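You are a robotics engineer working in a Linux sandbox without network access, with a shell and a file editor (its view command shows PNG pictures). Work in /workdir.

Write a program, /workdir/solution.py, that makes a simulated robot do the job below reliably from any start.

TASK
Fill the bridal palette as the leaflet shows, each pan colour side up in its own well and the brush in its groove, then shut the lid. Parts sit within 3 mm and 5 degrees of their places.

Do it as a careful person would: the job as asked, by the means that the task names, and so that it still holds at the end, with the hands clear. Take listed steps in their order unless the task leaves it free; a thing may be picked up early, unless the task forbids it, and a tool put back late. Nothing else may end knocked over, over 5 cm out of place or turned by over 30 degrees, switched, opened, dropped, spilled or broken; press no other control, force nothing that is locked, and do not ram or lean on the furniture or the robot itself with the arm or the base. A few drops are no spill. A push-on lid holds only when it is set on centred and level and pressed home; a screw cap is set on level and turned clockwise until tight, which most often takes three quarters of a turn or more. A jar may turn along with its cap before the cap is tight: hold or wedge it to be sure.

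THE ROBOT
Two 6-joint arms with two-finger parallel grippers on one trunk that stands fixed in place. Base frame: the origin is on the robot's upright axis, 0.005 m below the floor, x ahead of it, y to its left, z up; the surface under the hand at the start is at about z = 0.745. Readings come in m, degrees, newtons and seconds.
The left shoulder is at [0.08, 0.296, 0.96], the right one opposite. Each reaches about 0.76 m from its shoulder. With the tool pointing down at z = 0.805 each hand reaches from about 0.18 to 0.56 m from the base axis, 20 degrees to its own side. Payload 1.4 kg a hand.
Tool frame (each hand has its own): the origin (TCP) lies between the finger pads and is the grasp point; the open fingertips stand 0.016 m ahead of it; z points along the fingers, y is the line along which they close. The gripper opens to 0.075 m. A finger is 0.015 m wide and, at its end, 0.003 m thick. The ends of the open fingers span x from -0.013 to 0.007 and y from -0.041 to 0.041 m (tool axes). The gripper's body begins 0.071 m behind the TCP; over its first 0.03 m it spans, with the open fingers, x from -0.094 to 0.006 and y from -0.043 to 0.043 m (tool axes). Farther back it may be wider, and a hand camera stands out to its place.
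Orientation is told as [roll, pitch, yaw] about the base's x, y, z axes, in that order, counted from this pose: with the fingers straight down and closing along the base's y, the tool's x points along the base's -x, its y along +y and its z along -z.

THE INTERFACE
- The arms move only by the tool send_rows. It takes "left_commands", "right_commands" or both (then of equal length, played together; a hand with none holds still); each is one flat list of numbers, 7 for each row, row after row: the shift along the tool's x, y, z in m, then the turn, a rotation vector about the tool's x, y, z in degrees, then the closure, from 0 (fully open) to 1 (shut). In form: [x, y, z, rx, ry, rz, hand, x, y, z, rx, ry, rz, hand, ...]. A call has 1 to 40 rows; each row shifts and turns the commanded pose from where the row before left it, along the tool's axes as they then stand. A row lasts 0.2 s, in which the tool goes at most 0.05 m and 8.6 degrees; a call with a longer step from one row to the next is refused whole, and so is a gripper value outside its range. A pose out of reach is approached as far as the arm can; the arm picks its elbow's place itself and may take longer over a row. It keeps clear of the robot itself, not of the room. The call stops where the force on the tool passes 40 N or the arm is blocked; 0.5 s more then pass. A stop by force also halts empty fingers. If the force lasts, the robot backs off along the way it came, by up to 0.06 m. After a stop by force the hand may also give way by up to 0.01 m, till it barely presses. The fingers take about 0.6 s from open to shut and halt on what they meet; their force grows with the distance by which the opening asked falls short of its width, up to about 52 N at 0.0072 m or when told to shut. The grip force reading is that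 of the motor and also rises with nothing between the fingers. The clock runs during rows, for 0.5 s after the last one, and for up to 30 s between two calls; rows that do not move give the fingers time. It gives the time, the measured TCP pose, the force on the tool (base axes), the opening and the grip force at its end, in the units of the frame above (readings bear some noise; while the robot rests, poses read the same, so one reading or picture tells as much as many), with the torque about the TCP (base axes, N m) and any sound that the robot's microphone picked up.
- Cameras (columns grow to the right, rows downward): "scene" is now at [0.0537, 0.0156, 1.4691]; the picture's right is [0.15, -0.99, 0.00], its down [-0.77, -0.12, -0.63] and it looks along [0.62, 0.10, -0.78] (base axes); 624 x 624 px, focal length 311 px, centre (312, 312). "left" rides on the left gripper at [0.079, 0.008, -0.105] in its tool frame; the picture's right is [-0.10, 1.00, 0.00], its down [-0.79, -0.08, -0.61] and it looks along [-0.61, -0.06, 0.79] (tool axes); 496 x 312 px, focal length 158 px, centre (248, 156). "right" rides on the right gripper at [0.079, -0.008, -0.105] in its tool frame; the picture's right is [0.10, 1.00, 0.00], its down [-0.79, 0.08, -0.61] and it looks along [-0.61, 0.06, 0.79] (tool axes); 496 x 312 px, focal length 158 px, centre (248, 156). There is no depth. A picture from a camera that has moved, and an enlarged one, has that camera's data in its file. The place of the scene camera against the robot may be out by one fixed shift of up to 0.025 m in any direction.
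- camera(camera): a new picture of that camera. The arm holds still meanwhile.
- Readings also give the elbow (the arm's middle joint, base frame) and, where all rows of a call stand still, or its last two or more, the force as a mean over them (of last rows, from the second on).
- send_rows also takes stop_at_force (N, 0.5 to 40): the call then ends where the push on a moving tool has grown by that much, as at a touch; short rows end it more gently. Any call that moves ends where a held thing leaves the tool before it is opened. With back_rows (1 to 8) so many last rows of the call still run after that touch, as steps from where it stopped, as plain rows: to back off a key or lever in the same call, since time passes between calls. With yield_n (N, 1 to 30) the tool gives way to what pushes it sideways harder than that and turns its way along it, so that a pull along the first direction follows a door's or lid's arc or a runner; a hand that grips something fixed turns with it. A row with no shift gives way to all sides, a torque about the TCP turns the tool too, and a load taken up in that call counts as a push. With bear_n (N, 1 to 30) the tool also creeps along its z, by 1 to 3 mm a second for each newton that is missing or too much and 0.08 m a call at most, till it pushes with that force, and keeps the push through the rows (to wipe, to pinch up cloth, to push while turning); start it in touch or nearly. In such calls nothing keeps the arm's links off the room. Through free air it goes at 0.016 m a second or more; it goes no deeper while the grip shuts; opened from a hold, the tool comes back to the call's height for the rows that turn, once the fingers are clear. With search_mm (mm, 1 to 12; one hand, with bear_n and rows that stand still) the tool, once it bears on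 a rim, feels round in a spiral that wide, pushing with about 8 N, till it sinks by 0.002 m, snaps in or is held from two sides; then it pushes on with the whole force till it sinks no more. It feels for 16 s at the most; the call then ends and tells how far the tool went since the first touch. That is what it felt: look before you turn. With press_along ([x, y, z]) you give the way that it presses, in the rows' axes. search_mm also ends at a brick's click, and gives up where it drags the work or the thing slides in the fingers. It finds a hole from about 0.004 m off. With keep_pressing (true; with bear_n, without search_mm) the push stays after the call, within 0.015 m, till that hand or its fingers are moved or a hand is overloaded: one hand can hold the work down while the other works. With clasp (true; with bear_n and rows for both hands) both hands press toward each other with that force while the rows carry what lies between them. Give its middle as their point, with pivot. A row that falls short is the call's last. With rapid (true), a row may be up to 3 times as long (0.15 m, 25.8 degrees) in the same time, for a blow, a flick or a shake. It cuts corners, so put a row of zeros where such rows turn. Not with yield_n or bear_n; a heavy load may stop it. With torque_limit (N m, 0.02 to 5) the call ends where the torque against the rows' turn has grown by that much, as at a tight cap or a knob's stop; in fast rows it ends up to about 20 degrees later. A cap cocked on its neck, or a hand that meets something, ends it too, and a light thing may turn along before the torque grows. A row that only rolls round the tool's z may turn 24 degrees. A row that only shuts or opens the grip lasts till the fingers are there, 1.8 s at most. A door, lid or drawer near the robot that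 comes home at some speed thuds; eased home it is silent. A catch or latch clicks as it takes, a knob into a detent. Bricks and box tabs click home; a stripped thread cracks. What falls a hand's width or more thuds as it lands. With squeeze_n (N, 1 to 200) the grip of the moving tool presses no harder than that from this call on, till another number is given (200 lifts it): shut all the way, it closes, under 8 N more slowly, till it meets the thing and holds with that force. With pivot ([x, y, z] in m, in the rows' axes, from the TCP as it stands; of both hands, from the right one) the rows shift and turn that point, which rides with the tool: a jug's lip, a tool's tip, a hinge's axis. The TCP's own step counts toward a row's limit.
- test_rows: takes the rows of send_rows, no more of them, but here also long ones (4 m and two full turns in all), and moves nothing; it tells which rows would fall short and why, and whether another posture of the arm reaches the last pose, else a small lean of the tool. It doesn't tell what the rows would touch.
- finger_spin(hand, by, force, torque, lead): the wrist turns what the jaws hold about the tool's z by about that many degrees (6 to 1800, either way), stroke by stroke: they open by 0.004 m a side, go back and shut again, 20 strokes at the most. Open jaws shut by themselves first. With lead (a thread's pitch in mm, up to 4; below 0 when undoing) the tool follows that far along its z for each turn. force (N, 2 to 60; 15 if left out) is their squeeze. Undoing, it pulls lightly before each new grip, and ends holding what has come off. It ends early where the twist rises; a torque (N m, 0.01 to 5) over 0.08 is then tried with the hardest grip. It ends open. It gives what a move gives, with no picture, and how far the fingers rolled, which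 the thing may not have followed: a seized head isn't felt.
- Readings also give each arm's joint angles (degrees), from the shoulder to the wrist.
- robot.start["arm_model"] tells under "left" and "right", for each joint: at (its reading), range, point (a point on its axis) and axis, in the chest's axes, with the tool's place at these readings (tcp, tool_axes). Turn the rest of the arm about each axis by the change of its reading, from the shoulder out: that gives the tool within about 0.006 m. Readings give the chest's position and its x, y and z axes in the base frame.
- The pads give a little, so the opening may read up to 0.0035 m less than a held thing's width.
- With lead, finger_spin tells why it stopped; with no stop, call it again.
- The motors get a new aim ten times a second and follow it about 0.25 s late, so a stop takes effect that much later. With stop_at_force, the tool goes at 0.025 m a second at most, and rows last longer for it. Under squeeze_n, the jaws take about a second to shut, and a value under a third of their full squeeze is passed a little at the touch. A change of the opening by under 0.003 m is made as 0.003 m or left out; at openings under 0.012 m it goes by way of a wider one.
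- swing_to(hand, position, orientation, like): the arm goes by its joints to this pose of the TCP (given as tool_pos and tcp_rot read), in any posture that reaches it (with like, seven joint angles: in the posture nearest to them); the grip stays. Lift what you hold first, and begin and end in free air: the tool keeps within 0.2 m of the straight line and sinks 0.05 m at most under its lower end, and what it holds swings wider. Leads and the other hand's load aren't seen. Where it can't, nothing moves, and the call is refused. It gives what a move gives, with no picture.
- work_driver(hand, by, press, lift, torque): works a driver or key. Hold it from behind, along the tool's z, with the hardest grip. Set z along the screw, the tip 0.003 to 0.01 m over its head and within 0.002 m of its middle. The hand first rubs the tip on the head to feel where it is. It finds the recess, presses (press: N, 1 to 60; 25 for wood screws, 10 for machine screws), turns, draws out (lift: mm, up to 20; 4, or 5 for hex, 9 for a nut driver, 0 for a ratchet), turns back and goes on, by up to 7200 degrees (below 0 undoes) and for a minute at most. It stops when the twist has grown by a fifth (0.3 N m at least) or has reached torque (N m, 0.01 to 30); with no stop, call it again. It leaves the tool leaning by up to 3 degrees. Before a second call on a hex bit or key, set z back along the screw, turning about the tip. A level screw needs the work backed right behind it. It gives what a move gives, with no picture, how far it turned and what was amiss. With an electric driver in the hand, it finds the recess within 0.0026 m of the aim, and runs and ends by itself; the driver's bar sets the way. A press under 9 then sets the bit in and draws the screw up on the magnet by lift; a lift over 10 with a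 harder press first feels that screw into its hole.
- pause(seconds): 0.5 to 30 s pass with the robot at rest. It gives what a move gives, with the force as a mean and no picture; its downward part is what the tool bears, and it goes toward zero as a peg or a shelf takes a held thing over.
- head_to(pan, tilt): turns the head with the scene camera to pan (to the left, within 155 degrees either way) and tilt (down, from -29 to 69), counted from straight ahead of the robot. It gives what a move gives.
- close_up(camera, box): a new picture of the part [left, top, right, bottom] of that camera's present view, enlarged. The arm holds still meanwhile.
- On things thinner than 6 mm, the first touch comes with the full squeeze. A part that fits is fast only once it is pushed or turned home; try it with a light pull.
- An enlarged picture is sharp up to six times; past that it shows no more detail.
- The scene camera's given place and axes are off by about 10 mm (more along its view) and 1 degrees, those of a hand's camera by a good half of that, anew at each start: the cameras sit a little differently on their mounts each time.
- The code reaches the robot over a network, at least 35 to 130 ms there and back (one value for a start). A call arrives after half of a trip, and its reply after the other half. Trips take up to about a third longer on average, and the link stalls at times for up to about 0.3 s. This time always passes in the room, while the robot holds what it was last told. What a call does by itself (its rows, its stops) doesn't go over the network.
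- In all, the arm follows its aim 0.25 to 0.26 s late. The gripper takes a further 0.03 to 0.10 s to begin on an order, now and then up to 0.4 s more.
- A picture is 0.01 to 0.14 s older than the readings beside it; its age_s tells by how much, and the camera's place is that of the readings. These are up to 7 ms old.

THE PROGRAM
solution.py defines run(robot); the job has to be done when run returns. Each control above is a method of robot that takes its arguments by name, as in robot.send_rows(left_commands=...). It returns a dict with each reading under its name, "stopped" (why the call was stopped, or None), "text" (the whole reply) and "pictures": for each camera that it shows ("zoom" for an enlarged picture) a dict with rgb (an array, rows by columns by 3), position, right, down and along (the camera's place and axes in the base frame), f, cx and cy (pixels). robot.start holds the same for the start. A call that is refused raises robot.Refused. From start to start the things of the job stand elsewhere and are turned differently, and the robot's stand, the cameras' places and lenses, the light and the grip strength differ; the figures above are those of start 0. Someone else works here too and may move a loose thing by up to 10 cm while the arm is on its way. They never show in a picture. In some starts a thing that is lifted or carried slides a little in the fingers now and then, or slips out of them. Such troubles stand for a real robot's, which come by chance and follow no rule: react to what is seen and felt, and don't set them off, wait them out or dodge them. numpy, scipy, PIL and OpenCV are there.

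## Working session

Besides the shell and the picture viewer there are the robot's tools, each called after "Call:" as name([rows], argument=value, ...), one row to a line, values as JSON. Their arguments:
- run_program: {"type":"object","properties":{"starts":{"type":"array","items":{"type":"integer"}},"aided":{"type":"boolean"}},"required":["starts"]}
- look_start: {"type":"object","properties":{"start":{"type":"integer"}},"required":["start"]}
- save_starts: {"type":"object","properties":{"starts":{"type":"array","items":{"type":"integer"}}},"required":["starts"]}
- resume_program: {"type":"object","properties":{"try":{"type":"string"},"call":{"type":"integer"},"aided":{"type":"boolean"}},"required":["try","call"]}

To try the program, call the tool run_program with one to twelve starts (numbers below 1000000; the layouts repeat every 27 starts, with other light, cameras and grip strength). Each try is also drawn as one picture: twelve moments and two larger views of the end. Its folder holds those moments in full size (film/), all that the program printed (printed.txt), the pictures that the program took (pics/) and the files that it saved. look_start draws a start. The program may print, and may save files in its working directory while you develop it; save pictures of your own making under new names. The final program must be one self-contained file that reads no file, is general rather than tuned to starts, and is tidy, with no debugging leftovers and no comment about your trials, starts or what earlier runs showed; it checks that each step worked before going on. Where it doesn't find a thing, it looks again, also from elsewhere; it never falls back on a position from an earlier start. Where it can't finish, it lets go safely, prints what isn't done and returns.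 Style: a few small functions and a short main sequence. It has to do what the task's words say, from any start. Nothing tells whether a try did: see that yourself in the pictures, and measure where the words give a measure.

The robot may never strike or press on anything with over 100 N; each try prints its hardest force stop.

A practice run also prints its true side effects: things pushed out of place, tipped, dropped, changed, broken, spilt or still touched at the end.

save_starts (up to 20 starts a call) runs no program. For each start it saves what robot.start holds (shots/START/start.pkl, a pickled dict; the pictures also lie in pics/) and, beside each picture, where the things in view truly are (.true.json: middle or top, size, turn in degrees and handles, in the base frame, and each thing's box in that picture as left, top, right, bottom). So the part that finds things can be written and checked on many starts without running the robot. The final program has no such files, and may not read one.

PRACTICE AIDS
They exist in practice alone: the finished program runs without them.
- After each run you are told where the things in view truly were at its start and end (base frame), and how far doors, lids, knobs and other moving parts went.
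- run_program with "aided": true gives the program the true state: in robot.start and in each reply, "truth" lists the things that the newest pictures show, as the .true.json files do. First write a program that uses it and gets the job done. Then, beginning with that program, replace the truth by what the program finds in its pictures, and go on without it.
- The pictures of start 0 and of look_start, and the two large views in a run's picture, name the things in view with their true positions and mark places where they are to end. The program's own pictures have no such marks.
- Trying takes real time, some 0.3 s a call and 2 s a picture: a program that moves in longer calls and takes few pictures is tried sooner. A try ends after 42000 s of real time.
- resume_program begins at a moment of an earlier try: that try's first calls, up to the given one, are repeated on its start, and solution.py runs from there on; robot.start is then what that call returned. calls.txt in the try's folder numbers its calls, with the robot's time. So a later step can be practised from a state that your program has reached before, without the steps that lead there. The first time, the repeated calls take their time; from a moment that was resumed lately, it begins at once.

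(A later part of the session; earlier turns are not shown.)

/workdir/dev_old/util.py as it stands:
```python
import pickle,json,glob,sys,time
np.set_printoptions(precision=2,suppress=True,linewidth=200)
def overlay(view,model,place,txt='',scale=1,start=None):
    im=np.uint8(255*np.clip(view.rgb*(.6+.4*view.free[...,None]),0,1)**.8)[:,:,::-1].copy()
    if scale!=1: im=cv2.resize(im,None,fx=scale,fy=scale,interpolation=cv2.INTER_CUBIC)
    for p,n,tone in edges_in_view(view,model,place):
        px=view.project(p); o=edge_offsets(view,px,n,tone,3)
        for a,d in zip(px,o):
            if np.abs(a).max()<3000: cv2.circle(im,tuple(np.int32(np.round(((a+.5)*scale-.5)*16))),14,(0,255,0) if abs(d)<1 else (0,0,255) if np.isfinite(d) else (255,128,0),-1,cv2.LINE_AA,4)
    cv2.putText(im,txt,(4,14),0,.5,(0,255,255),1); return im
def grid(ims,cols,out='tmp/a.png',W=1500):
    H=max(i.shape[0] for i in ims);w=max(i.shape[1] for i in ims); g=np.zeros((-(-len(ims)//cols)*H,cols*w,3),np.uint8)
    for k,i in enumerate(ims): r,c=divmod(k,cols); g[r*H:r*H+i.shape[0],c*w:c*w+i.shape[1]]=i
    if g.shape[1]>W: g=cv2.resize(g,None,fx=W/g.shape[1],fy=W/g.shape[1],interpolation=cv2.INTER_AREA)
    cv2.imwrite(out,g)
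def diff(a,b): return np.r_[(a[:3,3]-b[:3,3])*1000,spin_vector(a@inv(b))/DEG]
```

View /workdir/tmp/a.png

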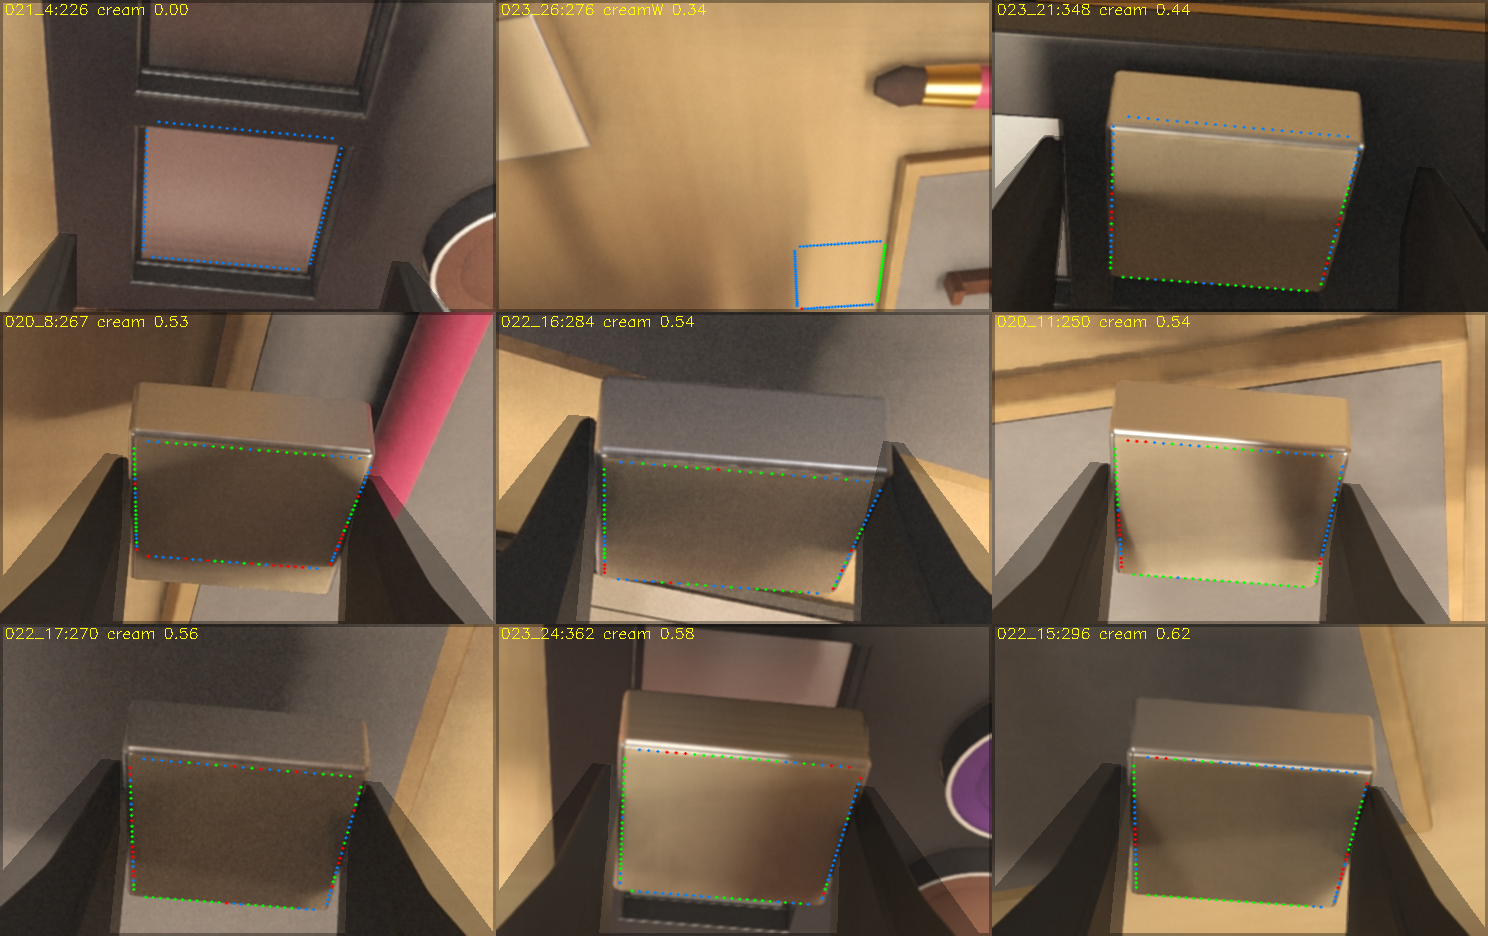

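```bash
cd /workdir && cat mk.sh && wc -l dev/*.py && cat dev/i_main.py
```

```text
#!/bin/sh
# builds the dev version of solution.py (with tracing); "mk.sh final" builds the clean one
cd /workdir; cat dev/[a-y]_*.py > solution.py
[ "$1" = final ] || cat dev/util.py dev/z_debug.py >> solution.py
python3 -c "import ast;ast.parse(open('solution.py').read())"
   86 dev/a_geom.py
  337 dev/c_vision.py
  243 dev/d_arm.py
  259 dev/e_scene.py
   35 dev/exp1.py
   30 dev/exp2.py
   49 dev/exp3.py
   49 dev/exp4.py
   98 dev/f_plan.py
  184 dev/g_parts.py
  169 dev/h_palette.py
   88 dev/i_main.py
   41 dev/kin.py
   27 dev/util.py
  105 dev/z_debug.py
 1800 total

# ---------------------------------------------------------------- the job

MOST_TRIES = 8


def stand_back(scene, hands):
    """Takes the hands out of the scene camera's sight; one that holds a part stays low."""
    for hand, other in (hands, hands[::-1]):
        hand.recall(other)
        if hand.holding:
            hand.renew_aim()
            travel(scene, hand, hand_pose((0.27, 0.42 * SIDES[hand.side], scene.table + 45 * MM), 0, 0))
        if not hand.still_holds():
            hand.park()


def look_elsewhere(scene, hands, attempt):
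    """Surveys the table with the head turned another way, and with each hand's camera over its half."""
    views = []
    for hand in hands:
        if not hand.holding:
            side = SIDES[hand.side]
            hand.go(hand_pose((0.38 + 0.06 * (attempt % 2), (0.14 + 0.09 * (attempt % 3)) * side, scene.table + 0.17), 0, 0))
            views.append(hand.look(lattice((0.25, 0.75), (-0.1 * side, 0.55 * side), (scene.table,))))
            hand.park()
    scene.turn_head(10 * (-1) ** attempt, 55 + 4 * (attempt % 3))
    scene.survey(views)


def fill_palette(scene, hands, tries):
    """Looks at everything anew and deals with the part that is due. Tells whether all parts are in."""
    try:
        scene.survey()
    except Trouble:
        tries["look"] += 1
        look_elsewhere(scene, hands, tries["look"])
    due = [name for name in LEAFLET if name not in scene.filled]
    idle = not any(hand.holding for hand in hands)
    way = sliding_way(scene) if idle and not scene.filled and tries["draw"] < 5 else None
    if way is not None:
        tries["draw"] += 1
        draw_palette(scene, hands, way)
    elif due:
        name = min(due, key=lambda name: tries[name] > 8)
        tries[name] += 1
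        if idle and (name not in scene.parts or tries[name] % 5 == 0):
            look_elsewhere(scene, hands, tries[name])
        place_part(scene, hands, name, tries[name])
    return not due


def persist(step, scene, hands):
    """Repeats a step until it tells that its work is done, or until one thing has been tried too often."""
    tries, reason = Counter(), "it does not stay as it is put"
    while max(tries.values(), default=0) < MOST_TRIES:
        try:
            stand_back(scene, hands)
            if step(scene, hands, tries):
                return
        except (Trouble, scene.robot.Refused) as trouble:
            note_trouble(trouble)
            reason = str(trouble)
            tries[reason] += 1
    raise Trouble(reason)


def give_up(scene, hands, reason):
    for hand in hands:
        with suppress(Trouble, scene.robot.Refused):
            if hand.still_holds():
                put_down(scene, hands, hand)
            hand.park()
    undone = [f"the {name} is not laid in" for name in LEAFLET if name not in scene.filled] + ["the lid is not shut"]
    print(f"Not done: {', '.join(undone)}. Last trouble: {reason}.")


def run(robot):
    scene, hands = Scene(robot), [Hand(robot, side) for side in SIDES]
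    try:
        for hand in hands:
            hand.park()
            hand.sight_fingers()
        persist(fill_palette, scene, hands)
        persist(shut_lid, scene, hands)
        print("The palette is filled and its lid is shut.")
    except (Trouble, robot.Refused) as trouble:
        give_up(scene, hands, trouble)
```

```bash
cd /workdir && cat dev/g_parts.py
```

```text
# ---------------------------------------------------------------- handling the parts

def sight_palette(scene, hand, points, span):
    """Corrects the hand's pose by how its camera sees the palette, which may be off by the span."""
    view = hand.look(points)
    if hand.holding:
        view.cover(carry(hand.place @ hand.holding[1], body(hand.holding[0], 2 * MM)))
    model = palette_model(scene.filled)
    guess = seek(view, model, scene.palette, span, np.linspace(-span, span, 5))
    seen, quality = fit(view, model, guess, (0.03, 0.1), (20, 14, 10, 7, 5, 3, 3, 3)[0 if span > 0.01 else 2:])
    if quality < (0.62 if span > 0.01 else 0.52) * (1 - 0.04 * len(scene.filled)):
        raise Trouble("the palette is not where it was")
    hand.correct(scene.palette @ inv(seen) @ hand.place)


def visit_palette(scene, hand, lookout):
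    """Takes a hand to a pose over the palette and corrects it there."""
    travel(scene, hand, lookout)
    span = 30 * MM if hand.corrections else 45 * MM
    sight_palette(scene, hand, carry(scene.palette, base_body(span)), span)
    hand.remember()


def sight_part(hand, name, guess, span):
    """The pose at which a hand's camera sees a part, which may be off by the span. Edge on, it tells nothing."""
    eye = carry(inv(guess), (hand.place @ hand.mount)[:3, 3])
    if name != "brush" and eye[2] < 0.15 * norm(eye) and span < 0.01:
        return guess
    view = hand.look(carry(guess, body(name, span + 3 * MM)))
    model = part_model(name)
    starts = [guess] if name == "brush" else tilted(guess, (22 if span > 0.01 else 10) * DEG)
    starts = [guess] + [seek(view, model, start, span, np.linspace(-span, span, 5)) for start in starts]
    fits = [fit(view, model, start, (span, 0.2), (16, 12, 8, 5, 3, 3, 3)) for start in starts]
    shifts = [norm((place - guess)[:3, 3]) / span for place, _ in fits]
    best = np.argmax([quality - (0.2 if span > 0.01 else 0.6) * norm(spin_vector(inv(guess) @ place)) - 0.1 * shift
                      for (place, quality), shift in zip(fits, shifts)])
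    seen, quality = fits[best]
    if quality < 0.5 or shifts[best] > 2.2:
        raise Trouble(f"the {name} is not where it was")
    if name == "brush":
        across = np.cross(guess[:3, 2], seen[:3, 0])
        across /= norm(across)
        seen[:3, 1:3] = np.c_[across, np.cross(seen[:3, 0], across)]
    return seen


def close_in(hand, name, part, span):
    """Corrects the hand's pose by a lying part, and returns the part's pose as that hand's camera sees it."""
    seen = sight_part(hand, name, part, span)
    shift = pose((part - seen)[:3, 3])
    hand.correct(shift @ hand.place)
    return shift @ seen


def check_hold(hand):
    """Measures anew how the part sits between the fingers."""
    name, held = hand.holding
    if not hand.still_holds():
        raise Trouble(f"the {name} is not in the fingers")
    for span in (6 * MM, 18 * MM):
        with suppress(Trouble):
            hand.holding = name, inv(hand.place) @ sight_part(hand, name, hand.place @ held, span)
            return
    raise Trouble(f"the {name} sits badly in the fingers")


def reach_round(hand, name, part, grip, relief):
    """Lowers the open fingers round a part, and returns its pose.

    Fingers that land on something beside the part draw it away from that, and then come down anew.
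    """
    for count, height in enumerate((12, 0, 0, 0) * 2):
        hand.settle(raised(part @ grip, height * MM))
        part = close_in(hand, name, part, (5 if count % 4 < 3 else 9) * MM)
        error = (inv(part) @ hand.place - grip)[:3, 3]
        if norm(error[:2]) < 3 * MM and -2 * MM < error[2] < (1.5 if count % 4 < 3 else 4) * MM:
            break
        if count % 4 == 2 and error[2] > 4 * MM:
            asides = np.array([part @ grip @ pose((0, aside * MM, 0)) for aside in (0, -7, 7)])
            part = asides[np.argmin(crowding(relief, asides, hand.opening) + (0, 0.1, 0.1))] @ inv(grip)
            hand.spread(2 * half_width(name) + 6 * MM)
    if norm(error[:2]) > 6 * MM or error[2] + grip[2, 3] > PART_HEIGHT - stand(name):
        raise Trouble(f"the fingers do not get round the {name}")
    return part


def pick(scene, hands, name, relay_cost):
    if name not in scene.parts:
        raise Trouble(f"the {name} is not to be seen")
    part, relief = scene.parts.pop(name), scene.relief(name)
    scene.visited.append((name, part))
    cost, hand, grip, opening = best_grip(scene, hands, name, part, relief, relay_cost)
    if cost > 90:
        raise Trouble(f"the {name} is out of reach")
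    hand.spread(WIDEST)
    travel(scene, hand, hand.over(part @ grip, 70 * MM))
    part = close_in(hand, name, part, 30 * MM if hand.corrections else 45 * MM)
    _, _, grip, opening = best_grip(scene, [hand], name, part, relief, relay_cost)
    hand.spread(opening)
    hand.go(hand.over(part @ grip, 60 * MM), raised(part @ grip, 28 * MM))
    part = reach_round(hand, name, close_in(hand, name, part, 9 * MM), grip, relief)
    hand.work_fingers(0, squeeze_n=20)
    hand.holding = name, inv(hand.place) @ part
    hand.go(raised(hand.place, 25 * MM), stride=0.01)
    check_hold(hand)
    return hand


def let_go(hand, room):
    hand.holding = None
    hand.work_fingers(hand.opening + room)
    hand.go(raised(hand.place, 15 * MM), hand.over(hand.place, 50 * MM), stride=0.012)


def put_down(scene, hands, hand):
    target = relay_pose(scene, hands, hand)
    travel(scene, hand, raised(target, 22 * MM))
    hand.touch_down(raised(target, 4 * MM), 24 * MM)
    let_go(hand, ROOMS[1])


def hover(scene, hand, place, near, within):
    """Brings the held part to that pose over the palette, as the hand's camera sees the points near it."""
    for _ in range(5):
        hand.settle(place @ inv(hand.holding[1]))
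        sight_palette(scene, hand, near, 5 * MM)
        error = (hand.place @ hand.holding[1] - place)[:3, 3]
        if norm(error[:2]) < within and abs(error[2]) < 3 * MM:
            return


def nest(scene, hand, goal, near):
    """Dips one corner of a square pan into its well and slides it against the walls there."""
    name, held = hand.holding
    bottom = pose(-UP * PART_HEIGHT)

    def tipped(corner, shift, height):
        return goal @ bottom @ pose((corner * shift + UP * height) * MM, spin(np.cross(UP, corner) * 8 * DEG)) @ inv(bottom)

    corners = lattice((-1, 1), (-1, 1), (0,))
    places = np.array([tipped(corner, -3, 4) for corner in corners]) @ inv(held)
    corner = corners[np.argmin(laying_cost(hand, scene.relief(name), name, places))]
    hover(scene, hand, tipped(corner, -3, 14), near, 1.8 * MM)
    for stages in ([(-3, 4)], [(5, 3), (9, 4)]):
        hand.go(*[tipped(corner, *stage) @ inv(held) for stage in stages], stride=0.003)
        AFTER(scene, hand, near)


def lay_in(scene, hand, goal):
    name = hand.holding[0]
    visit_palette(scene, hand, hand.over(goal @ inv(hand.holding[1]), 45 * MM))
    near = carry(scene.palette, base_body()) if name == "brush" else carry(goal, circle(65 * MM)[0])
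    hand.go(raised(goal @ inv(hand.holding[1]), 22 * MM), stride=0.01)
    check_hold(hand)
    sight_palette(scene, hand, near, 8 * MM)
    if name in SQUARES:
        nest(scene, hand, goal, near)
    else:
        hover(scene, hand, raised(goal, WELL_DEPTH + 2 * MM), near, 1.3 * MM)
        hand.go(raised(goal @ inv(hand.holding[1]), 3 * MM), stride=0.005)
        AFTER(scene, hand, near)
    let_go(hand, RELEASE)
    if name != "brush":
        sight_palette(scene, hand, near, 8 * MM)
        seen = sight_part(hand, name, raised(goal, 2 * MM), 7 * MM)
        tr('   flat', (seen - goal)[2, 3] / MM, slope(seen) / DEG, _truth(name))
        if (seen - goal)[2, 3] > 4.3 * MM or slope(seen) > 8 * DEG:
            raise Trouble(f"the {name} lies on the rim of its well")
    scene.just_laid.append(name)


def place_part(scene, hands, name, attempt):
    """Takes a part, unless a hand has one already, and lays it in, or else where it can be taken better."""
    holder = next((hand for hand in hands if hand.holding), None)
    hand = holder or pick(scene, hands, name, RELAY_COST * attempt)
    name, held = hand.holding
    goals = scene.palette @ seat(name) @ pose((scene.brush_lead * (name == "brush"), 0, 0)) @ symmetries(name)
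    costs = laying_cost(hand, scene.relief(name), name, goals @ inv(held))
    too_deep = name in SQUARES and inv(held)[2, 3] < -8 * MM and attempt % 4 != 0
    if costs.min() > RELAY_COST * attempt + 1.5 or too_deep or (holder and attempt % 3 == 0):
        put_down(scene, hands, hand)
    else:
        lay_in(scene, hand, goals[np.argmin(costs)])
```

```bash
cd /workdir && cat dev/a_geom.py dev/c_vision.py
```

```text
"""Fills the bridal palette as its leaflet shows and shuts the lid.

The scene camera finds the things. Each grip and each fit is then steered by the hand's own camera,
which measures the part against the fingers and against its well. Lengths are in m, poses are 4x4.
"""
import itertools
from collections import Counter
from contextlib import suppress

import cv2
import numpy as np
from numpy.linalg import inv, norm
from scipy.spatial.transform import Rotation

MM = 0.001
DEG = np.pi / 180
UP = np.array([0.0, 0.0, 1.0])
DOWNWARD = np.diag([-1.0, 1.0, -1.0])


class Trouble(Exception):
    """A step did not work and has to be begun anew."""


# ---------------------------------------------------------------- poses

def pose(point=(0, 0, 0), axes=None):
    result = np.eye(4)
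    result[:3, 3] = point
    if axes is not None:
        result[:3, :3] = axes
    return result


def spin(vector):
    return cv2.Rodrigues(np.asarray(vector, float))[0]


def spin_vector(axes):
    return Rotation.from_matrix(axes[:3, :3]).as_rotvec()


def level(point, yaw):
    return pose(point, spin(UP * yaw))


def heading(place):
    return np.arctan2(-place[0, 1], place[1, 1])


def slope(place):
    return np.arccos(np.clip(place[2, 2], -1, 1))


def wrap(angle, period=2 * np.pi):
    return (angle + period / 2) % period - period / 2


def carry(place, points):
    """Points given in the frame of a pose, or of each of many poses, as they lie outside it."""
    shift = place[..., None, :3, 3] if place.ndim > 2 else place[:3, 3]
    return np.asarray(points) @ np.swapaxes(place[..., :3, :3], -1, -2) + shift


def lattice(*axes):
    return np.array(list(itertools.product(*axes)), float)


def raised(place, height):
    return pose(UP * height) @ place


def blend(start, end, share):
    turn = spin(spin_vector(end[:3, :3] @ start[:3, :3].T) * share)
    return pose(start[:3, 3] + share * (end[:3, 3] - start[:3, 3]), turn @ start[:3, :3])


def step_count(start, end, stride, turn):
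    step = inv(start) @ end
    return int(max(norm(step[:3, 3]) / stride, norm(spin_vector(step)) / turn)) + 1


def hand_pose(point, yaw, lean, bank=0.0):
    """Fingers at a point, leaning from straight down toward the direction yaw, and sideways by bank."""
    return pose(point, spin(UP * yaw) @ spin([bank, 0, 0]) @ spin([0, -lean, 0]) @ DOWNWARD)


# ---------------------------------------------------------------- the things

# The leaflet: the parts in the order of its steps, and their places in mm from the middle of the palette's top,
# with x toward the square wells and y toward the hinge. The brush's bristles point along x.
LEAFLET = {"brown": (12, 38), "orange": (-30, 38), "gold": (-72, 38),
           "purple": (12, -4), "blue": (-30, -4), "green": (-72, -4),
           "cream": (65.2, -6), "pink": (65.2, 38), "brush": (0.6, -48)}
SQUARES = ("cream", "pink")
# Hue and its spread in degrees, least and most saturation, in a picture that is balanced on the table's wood.
WOOD = np.array([0.76, 0.58, 0.36])
COLOURS = {"brown": (15, 10, 0.3, 0.68), "orange": (19, 8, 0.68, 1), "gold": (37, 11, 0.7, 1),
           "purple": (300, 24, 0.3, 1), "blue": (230, 22, 0.28, 1), "green": (115, 30, 0.3, 1),
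           "cream": (39, 12, 0.2, 0.45), "pink": (351, 13, 0.33, 0.8), "brush": (352, 13, 0.4, 1),
           "lid": (358, 25, 0.15, 1), "wood": (32, 9, 0.38, 0.85), "felt": (25, 40, 0.05, 0.36)}
PALETTE = np.array([98, 66, 16]) * MM        # half length, half width, height
HINGE, LID_LENGTH, LID_THICKNESS, LID_OPEN = 68.5 * MM, 134 * MM, 11 * MM, 135 * DEG
WELL_DEPTH, PART_HEIGHT, BOARD_HEIGHT = 6 * MM, 12 * MM, 8 * MM
HANDLE = np.array([[-66, -57, -46, 10, 36], [4.7, 5.7, 6.15, 6.15, 5.95]]) * MM       # the brush's radius along its length
HANDLE_MIDDLE = -15 * MM


def half_width(name):
    return (6 if name == "brush" else 18 if name in SQUARES else 16) * MM


def stand(name):
    """How high a part's origin (a pan's top, the brush's axis) lies over what it rests on."""
    return PART_HEIGHT / 2 if name == "brush" else PART_HEIGHT


def seat(name):
    return pose((*np.array(LEAFLET[name]) * MM, stand(name) - WELL_DEPTH))


def symmetries(name):
    if name == "brush":
        return np.array([pose(axes=spin([roll * DEG, 0, 0])) for roll in (0, -8, 8, -16, 16, -24, 24)])
    return np.array([level((0, 0, 0), yaw * DEG) for yaw in range(0, 360, 90 if name in SQUARES else 10)])


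def body(name, margin=0.0):
    """Points whose hull is the part."""
    if name == "brush":
        return lattice((-1, 1), (-1, 1), (-1, 1)) * (np.array([66, 6, 6]) * MM + margin)
    half = half_width(name) + margin
    top = lattice((-half, half), (-half, half), (0,)) if name in SQUARES else circle(half, 16)[0]
    return np.vstack([top, top - UP * PART_HEIGHT])


def base_body(margin=0.0):
    return lattice((-1, 1), (-1, 1), (-1, 0)) * (PALETTE + (margin, margin, 0))


def lid_pose(angle):
    """The lid in the palette's frame: its origin is on the hinge, and when shut it lies along -y."""
    return pose((0, HINGE, 0), spin([-angle, 0, 0]))


def lid_body(margin=0.0):
    return lattice((-PALETTE[0] - margin, PALETTE[0] + margin), (0, -LID_LENGTH - 4 * margin), (0, LID_THICKNESS + margin))


def circle(radius, count=48):
    """Points of an outline and the way it runs there, anticlockwise."""
    angles = (np.arange(count) + 0.5) * 2 * np.pi / count
    outward = np.c_[np.cos(angles), np.sin(angles), 0 * angles]
    return radius * outward, np.cross(UP, outward)


def rectangle(half_x, half_y, count=48):
    outward = np.repeat([[1.0, 0, 0], [0, 1, 0], [-1, 0, 0], [0, -1, 0]], count // 4, axis=0)
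    along = np.cross(UP, outward)
    return (outward + along * np.tile(np.linspace(-0.88, 0.88, count // 4), 4)[:, None]) * (half_x, half_y, 0), along


def pan_ring(name, margin, count=48):
    half = half_width(name) + margin
    return rectangle(half, half, count) if name in SQUARES else circle(half, count)


def powder_outline(name, count):
    return pan_ring(name, (-1.0 if name in SQUARES else -0.75) * MM, count)


def handle_outline(eye):
    """The border of the brush's coloured handle as seen from the eye."""
    toward = np.array([0, *eye[1:]]) / norm(eye[1:])
    across = np.cross(toward, (1, 0, 0))
    lengths, arc = np.linspace(-63, 33, 28), np.linspace(-1, 1, 9)
    grazing = np.arccos(6 * MM / norm(eye[1:]))
    runs = [(lengths, -grazing + 0 * lengths), (lengths[::-1], grazing + 0 * lengths), (36 + 0 * arc, arc),
            (-66 + 0 * arc, np.pi + arc if eye[0] < HANDLE[0, 0] else -arc)]
    lines = [np.outer(x * MM, (1, 0, 0)) + np.interp(x * MM, *HANDLE)[:, None]
             * (np.outer(np.cos(angle), toward) + np.outer(np.sin(angle), across)) for x, angle in runs]
    along = np.vstack([np.diff(line, axis=0) for line in lines])
    return np.vstack([(line[1:] + line[:-1]) / 2 for line in lines]), along / norm(along, axis=1)[:, None]


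def part_model(name):
    """A model tells for an eye in its own frame the edges in view: (points, directions, tone on their left)."""
    if name == "brush":
        return lambda eye: [(*handle_outline(eye), name)]
    return lambda eye: [(*powder_outline(name, 96), name)]


def floor_outline(name, eye):
    """The border of what shows of an empty well's bright floor."""
    middle = seat(name)[:3, 3] * (1, 1, 0)
    order = np.inf if name in SQUARES else 2
    rim, floor = (0.75 * MM, 0.0), (-0.9 * MM, 0.4 * MM - WELL_DEPTH)
    edges = []
    for (margin, height), (other_margin, other_height) in ((rim, floor), (floor, rim)):
        points, along = pan_ring(name, margin, 40)
        points = points + middle + UP * height
        through = eye + (points - eye) * (other_height - eye[2]) / (height - eye[2])
        shown = norm((through - middle)[:, :2], order, axis=1) < half_width(name) + other_margin - 0.3 * MM
        edges.append((points[shown], along[shown], "bright"))
    return edges


def palette_model(filled):
    """The palette with the parts that are in it, given with their poses in its frame."""
    def model(eye):
        points, along = rectangle(*PALETTE[:2], 120)
        facing = np.sum(np.cross(along, UP) * (eye - points), axis=1) > 0
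        clear = ~facing & (along[:, 0] > -0.5)
        edges = [(points[clear], -along[clear], "bright")]
        for name in list(LEAFLET)[:-1]:
            if name in filled:
                points, along = powder_outline(name, 32)
                edges.append((carry(filled[name], points), along @ filled[name][:3, :3].T, name))
            else:
                edges += floor_outline(name, eye)
        return edges
    return model


# ---------------------------------------------------------------- seeing

def camera_pose(picture):
    axes = np.column_stack([picture[key] for key in ("right", "down", "along")])
    return pose(picture["position"], Rotation.from_matrix(axes).as_matrix())


class View:
    """A picture with its camera's pose."""

    def __init__(self, picture, place, gains=1.0):
        self.rgb = cv2.GaussianBlur(np.float32(np.asarray(picture["rgb"]) / 255 * gains), (0, 0), 0.7)
        self.place, self.focus = place, picture["f"]
        self.centre = np.array([picture["cx"], picture["cy"]]) - 0.5
        self.free = np.zeros(self.rgb.shape[:2], np.float32)
        self.free[3:-3, 3:-3] = 1

    def project(self, points):
        local = carry(inv(self.place), points)
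        return self.centre + self.focus * local[..., :2] / np.maximum(local[..., 2:], 0.01)

    def eye(self, place):
        return carry(inv(place), self.place[:3, 3])

    def cover(self, points):
        """Rules out the part of the picture that a convex body hides."""
        hull = cv2.convexHull(np.int32(np.round(self.project(points))))
        cv2.fillConvexPoly(self.free, hull, 0)


class Camera:
    def __init__(self, robot, name):
        self.robot, self.name = robot, name
        self.whole = robot.start["pictures"][name]
        colours = View(self.whole, pose()).rgb
        rows, columns = colours.shape[:2]
        colours = colours[rows // 3:, :] if name == "scene" else colours[:rows // 2, columns // 5:-columns // 5]
        self.gains = WOOD / np.median(colours[likeness(colours, "wood") > 0.5], axis=0)

    def view(self, place, points):
        """A new picture, enlarged to the points, with the camera at that pose."""
        pixels = View(self.whole, place).project(points)
        size = np.array(np.shape(self.whole["rgb"])[1::-1])
        low, high = np.clip([pixels.min(axis=0), pixels.max(axis=0)], 0, size)
        half = size / 2 * np.clip(np.max((high - low) / size), 1 / 7, 0.95)
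        middle = np.clip((low + high) / 2, half, size - half)
        box = [int(value) for value in (*(middle - half), *(middle + half))]
        return View(self.robot.close_up(camera=self.name, box=box)["pictures"]["zoom"], place, self.gains)


def sample(image, pixels):
    grid = np.float32(pixels).reshape(-1, pixels.shape[-2], 2)
    return cv2.remap(image, grid, None, cv2.INTER_LINEAR).reshape(pixels.shape[:-1] + image.shape[2:])


def disc(radius):
    return cv2.getStructuringElement(cv2.MORPH_ELLIPSE, (2 * radius + 1, 2 * radius + 1))


def likeness(rgb, tone, slack=0.0):
    """From 0 to 1, how well colours match one of COLOURS."""
    hsv = cv2.cvtColor(np.float32(rgb).reshape(1, -1, 3), cv2.COLOR_RGB2HSV).reshape(rgb.shape)
    hue, spread, least, most = COLOURS[tone]
    return (np.clip((spread - np.abs(wrap(hsv[..., 0] - hue, 360))) / 4 + 0.5 + slack, 0, 1)
            * np.clip(np.minimum(hsv[..., 1] - least, most + 0.04 - hsv[..., 1]) / 0.08 + 0.5 + slack, 0, 1))


def resemblance(rgb, own):
    """From 0 to 1, how well colours pass for a given one in more or less light."""
    ratios = np.log((rgb + 0.06) / (own + 0.06))
    return np.exp(-(ratios.mean(axis=-1) / 0.6) ** 2 - ratios.var(axis=-1) / 0.15 ** 2)


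def edge_strength(inner, outer, tone):
    """How clearly the colours on the two sides of a line tell an edge of that tone."""
    scale = np.maximum(norm(inner, axis=-1), norm(outer, axis=-1)) + 0.05
    if tone == "bright":
        return np.maximum((inner - outer).sum(-1), 0) / 1.7 / scale
    return likeness(inner, tone, 0.5) * (1 - 0.5 * likeness(outer, tone)) * norm(inner - outer, axis=-1) / scale


def edges_in_view(view, model, place):
    """The model's edges at that pose: their points, the outward normals in the picture, and their tones."""
    for points, along, tone in model(view.eye(place)):
        if len(points):
            run = view.project(carry(place, points + along * 1e-4)) - view.project(carry(place, points))
            yield carry(place, points), run[:, ::-1] * (-1, 1) / (norm(run, axis=1)[:, None] + 1e-12), tone


def seek(view, model, place, span, depths=(0,)):
    """Shifts the model across the line of sight to where its edges show best."""
    sight = place[:3, 3] - view.place[:3, 3]
    across = np.cross(sight, view.place[:3, 1])
    axes = np.array([axis / norm(axis) for axis in (across, np.cross(sight, across), sight)])
    steps = np.linspace(-span, span, 25)
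    shifts = lattice(steps, steps, depths) @ axes
    reach = max(2.0, 0.09 * span * view.focus / norm(sight))
    score = np.zeros(len(shifts))
    for points, normals, tone in edges_in_view(view, model, place):
        pixels, normals = view.project(points[::2] + shifts[:, None]), normals[::2] * reach
        strength = edge_strength(sample(view.rgb, pixels - normals), sample(view.rgb, pixels + normals), tone)
        score += (np.minimum(strength, 0.5 if tone == "bright" else 0.15) * sample(view.free, pixels)).sum(axis=1)
    return pose(shifts[np.argmax(score * (1 - 0.1 * norm(shifts, axis=1) / span))]) @ place


def edge_offsets(view, pixels, normals, tone, reach):
    """How far along each normal the true edge lies, in pixels; NaN where none shows.

    The cream powder looks much like its steel rim, so there the first edge from within counts, however faint.
    """
    rim = 3 + int(np.ptp(pixels, axis=0).max() / 30) if tone == "cream" else 0
    steps = np.arange(-reach - rim - 3, reach + 3.1, 0.5)
    lines = pixels[:, None] + normals[:, None] * steps[:, None]
    beside = normals[:, None, ::-1] * (1, -1)
    colours = sum(sample(view.rgb, lines + beside * side) for side in (-1.5, 0, 1.5)) / 3
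    change = (colours[:, 2:] - colours[:, :-2])[:, 4:-4]
    inner, outer = colours[:, :-10], colours[:, 10:]
    free = sample(view.free, pixels) > 0.5
    if tone == "bright":
        steep = np.maximum(-change.sum(-1), 0) / 1.7
        fitting = edge_strength(inner, outer, tone) / (norm(outer, axis=-1) + 0.05)
        merit = steep * fitting
    else:
        steep = norm(change, axis=-1)
        inside = colours[:, :len(steps) // 2 - 2]
        inside = inside[(likeness(inside, tone, 1.5) > 0.5) & free[:, None]]
        if len(inside) < 20:
            return np.full(len(pixels), np.nan)
        fitting = resemblance(inner, np.median(inside, axis=0))
        if reach < 4 and tone != "brush":
            deepest = inner[:, :1]
            fitting = fitting * np.exp(-(norm(inner - deepest, axis=-1) / (0.15 * norm(deepest, axis=-1) + 0.02)) ** 2)
        if tone == "cream":
            faintest = 0.025 * norm(inner[:, :1], axis=-1) + 3.5 * np.percentile(steep, 25)
            abrupt = np.pad(norm(change[:, 6:] - change[:, :-6], axis=-1), ((0, 0), (6, 0))) > faintest
            fitting = fitting * np.isin(np.cumsum(np.cumsum(abrupt, axis=1) > 0, axis=1), range(1, 7))
        merit = steep * fitting * (1 - 0.7 * likeness(outer, tone))
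    rows = np.arange(len(pixels))
    peak = np.argmax(merit, axis=1)
    shown = (fitting[rows, peak] > 0.25) & ((norm(inner - outer, axis=-1) - 0.04 * norm(inner, axis=-1))[rows, peak] > 0.012)
    for _ in range(3):
        peak = np.clip(peak, 1, steep.shape[1] - 2)
        before, at, after = (steep[rows, peak + k] for k in (-1, 0, 1))
        offsets = steps[peak + 5] + 0.25 * (after - before) / np.maximum(2 * at - before - after, 1e-6)
        peak = peak + np.argmax([before, at, after], axis=0) - 1
    shown &= (at >= before) & (at >= after) & free
    return np.where(shown, offsets, np.nan)


def fit(view, model, start, doubt, reaches=(12, 8, 5, 3, 3, 3)):
    """Fits a model's pose to the picture's edges. Doubt is how far off (m, rad) the start may be.

    Returns the pose and the share of the edges in view that were found where it puts them.
    """
    place, firmness = start, np.repeat(1 / np.array(doubt), 3)
    for reach in reaches:
        groups = list(edges_in_view(view, model, place))
        points, normals = (np.vstack([group[k] for group in groups]) for k in (0, 1))
        offsets = np.concatenate([edge_offsets(view, view.project(p), n, tone, reach) for p, n, tone in groups])
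        in_view = np.sum(sample(view.free, view.project(points)) > 0.5)
        found = np.isfinite(offsets)
        if found.sum() < 12:
            return start, 0.0
        points, normals, offsets = points[found], normals[found], offsets[found]
        pull = np.sum((view.project(points + np.eye(3)[:, None] * 1e-5) - view.project(points)) * normals, -1).T / 1e-5
        slopes = np.c_[pull, np.cross(points - place[:3, 3], pull)]
        back = np.r_[start[:3, 3] - place[:3, 3], spin_vector(start @ inv(place))]
        step = np.zeros(6)
        for width in reach * np.array([1, 0.6, 0.4, 0.3, 0.25]):
            weights = 1 / (1 + ((offsets - slopes @ step) / width) ** 2) ** 2 / (reach / 4) ** 2
            step = np.linalg.solve(slopes.T * weights @ slopes + np.diag(firmness ** 2),
                                   slopes.T * weights @ offsets + firmness ** 2 * back)
        place = pose(place[:3, 3] + step[:3], spin(step[3:]) @ place[:3, :3])
    close = np.abs(offsets - slopes @ step) < np.clip(0.5 * MM * norm(pull, axis=1), 1, 2)
    return place, close.sum() / max(in_view, 40)


def point_brush(view, handle):
    """The brush's pose from that of its handle's middle: its narrow head stands out beyond one of the two ends."""
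    ways = [handle @ level((0, 0, 0), yaw) @ pose((-HANDLE_MIDDLE, 0, 0)) for yaw in (0, np.pi)]
    head = lattice(np.arange(39, 62, 2), (-10, 0, 10), (0,)).reshape(-1, 3, 3) * MM
    pixels = view.project(np.array([carry(way, head) for way in ways]))
    colours = np.log(sample(view.rgb, pixels) + 0.05)
    contrast = norm(np.diff(colours, axis=2), axis=3).min(axis=2).clip(0, 0.6)
    return ways[np.argmax(np.where(sample(view.free, pixels).min(axis=2) > 0.5, contrast, 0.25).mean(axis=1))]


def fingertips(view, darkness):
    """The pixels of the two dark fingertips that rise from the picture's lower edge."""
    dark = np.uint8(view.rgb.max(axis=2) < darkness * np.percentile(view.rgb.max(axis=2), 70))
    solid = cv2.morphologyEx(dark, cv2.MORPH_OPEN, disc(4))
    labels = cv2.connectedComponents(solid)[1]
    tips = []
    for half in np.array_split(labels[-1], 2):
        finger = np.uint8(labels == np.bincount(half, half > 0).argmax())
        rows, columns = np.nonzero(cv2.dilate(finger, disc(8)) & dark)
        tips.append((columns[rows < rows.min() + 4].mean(), rows.min()))
    return np.array(tips)
```

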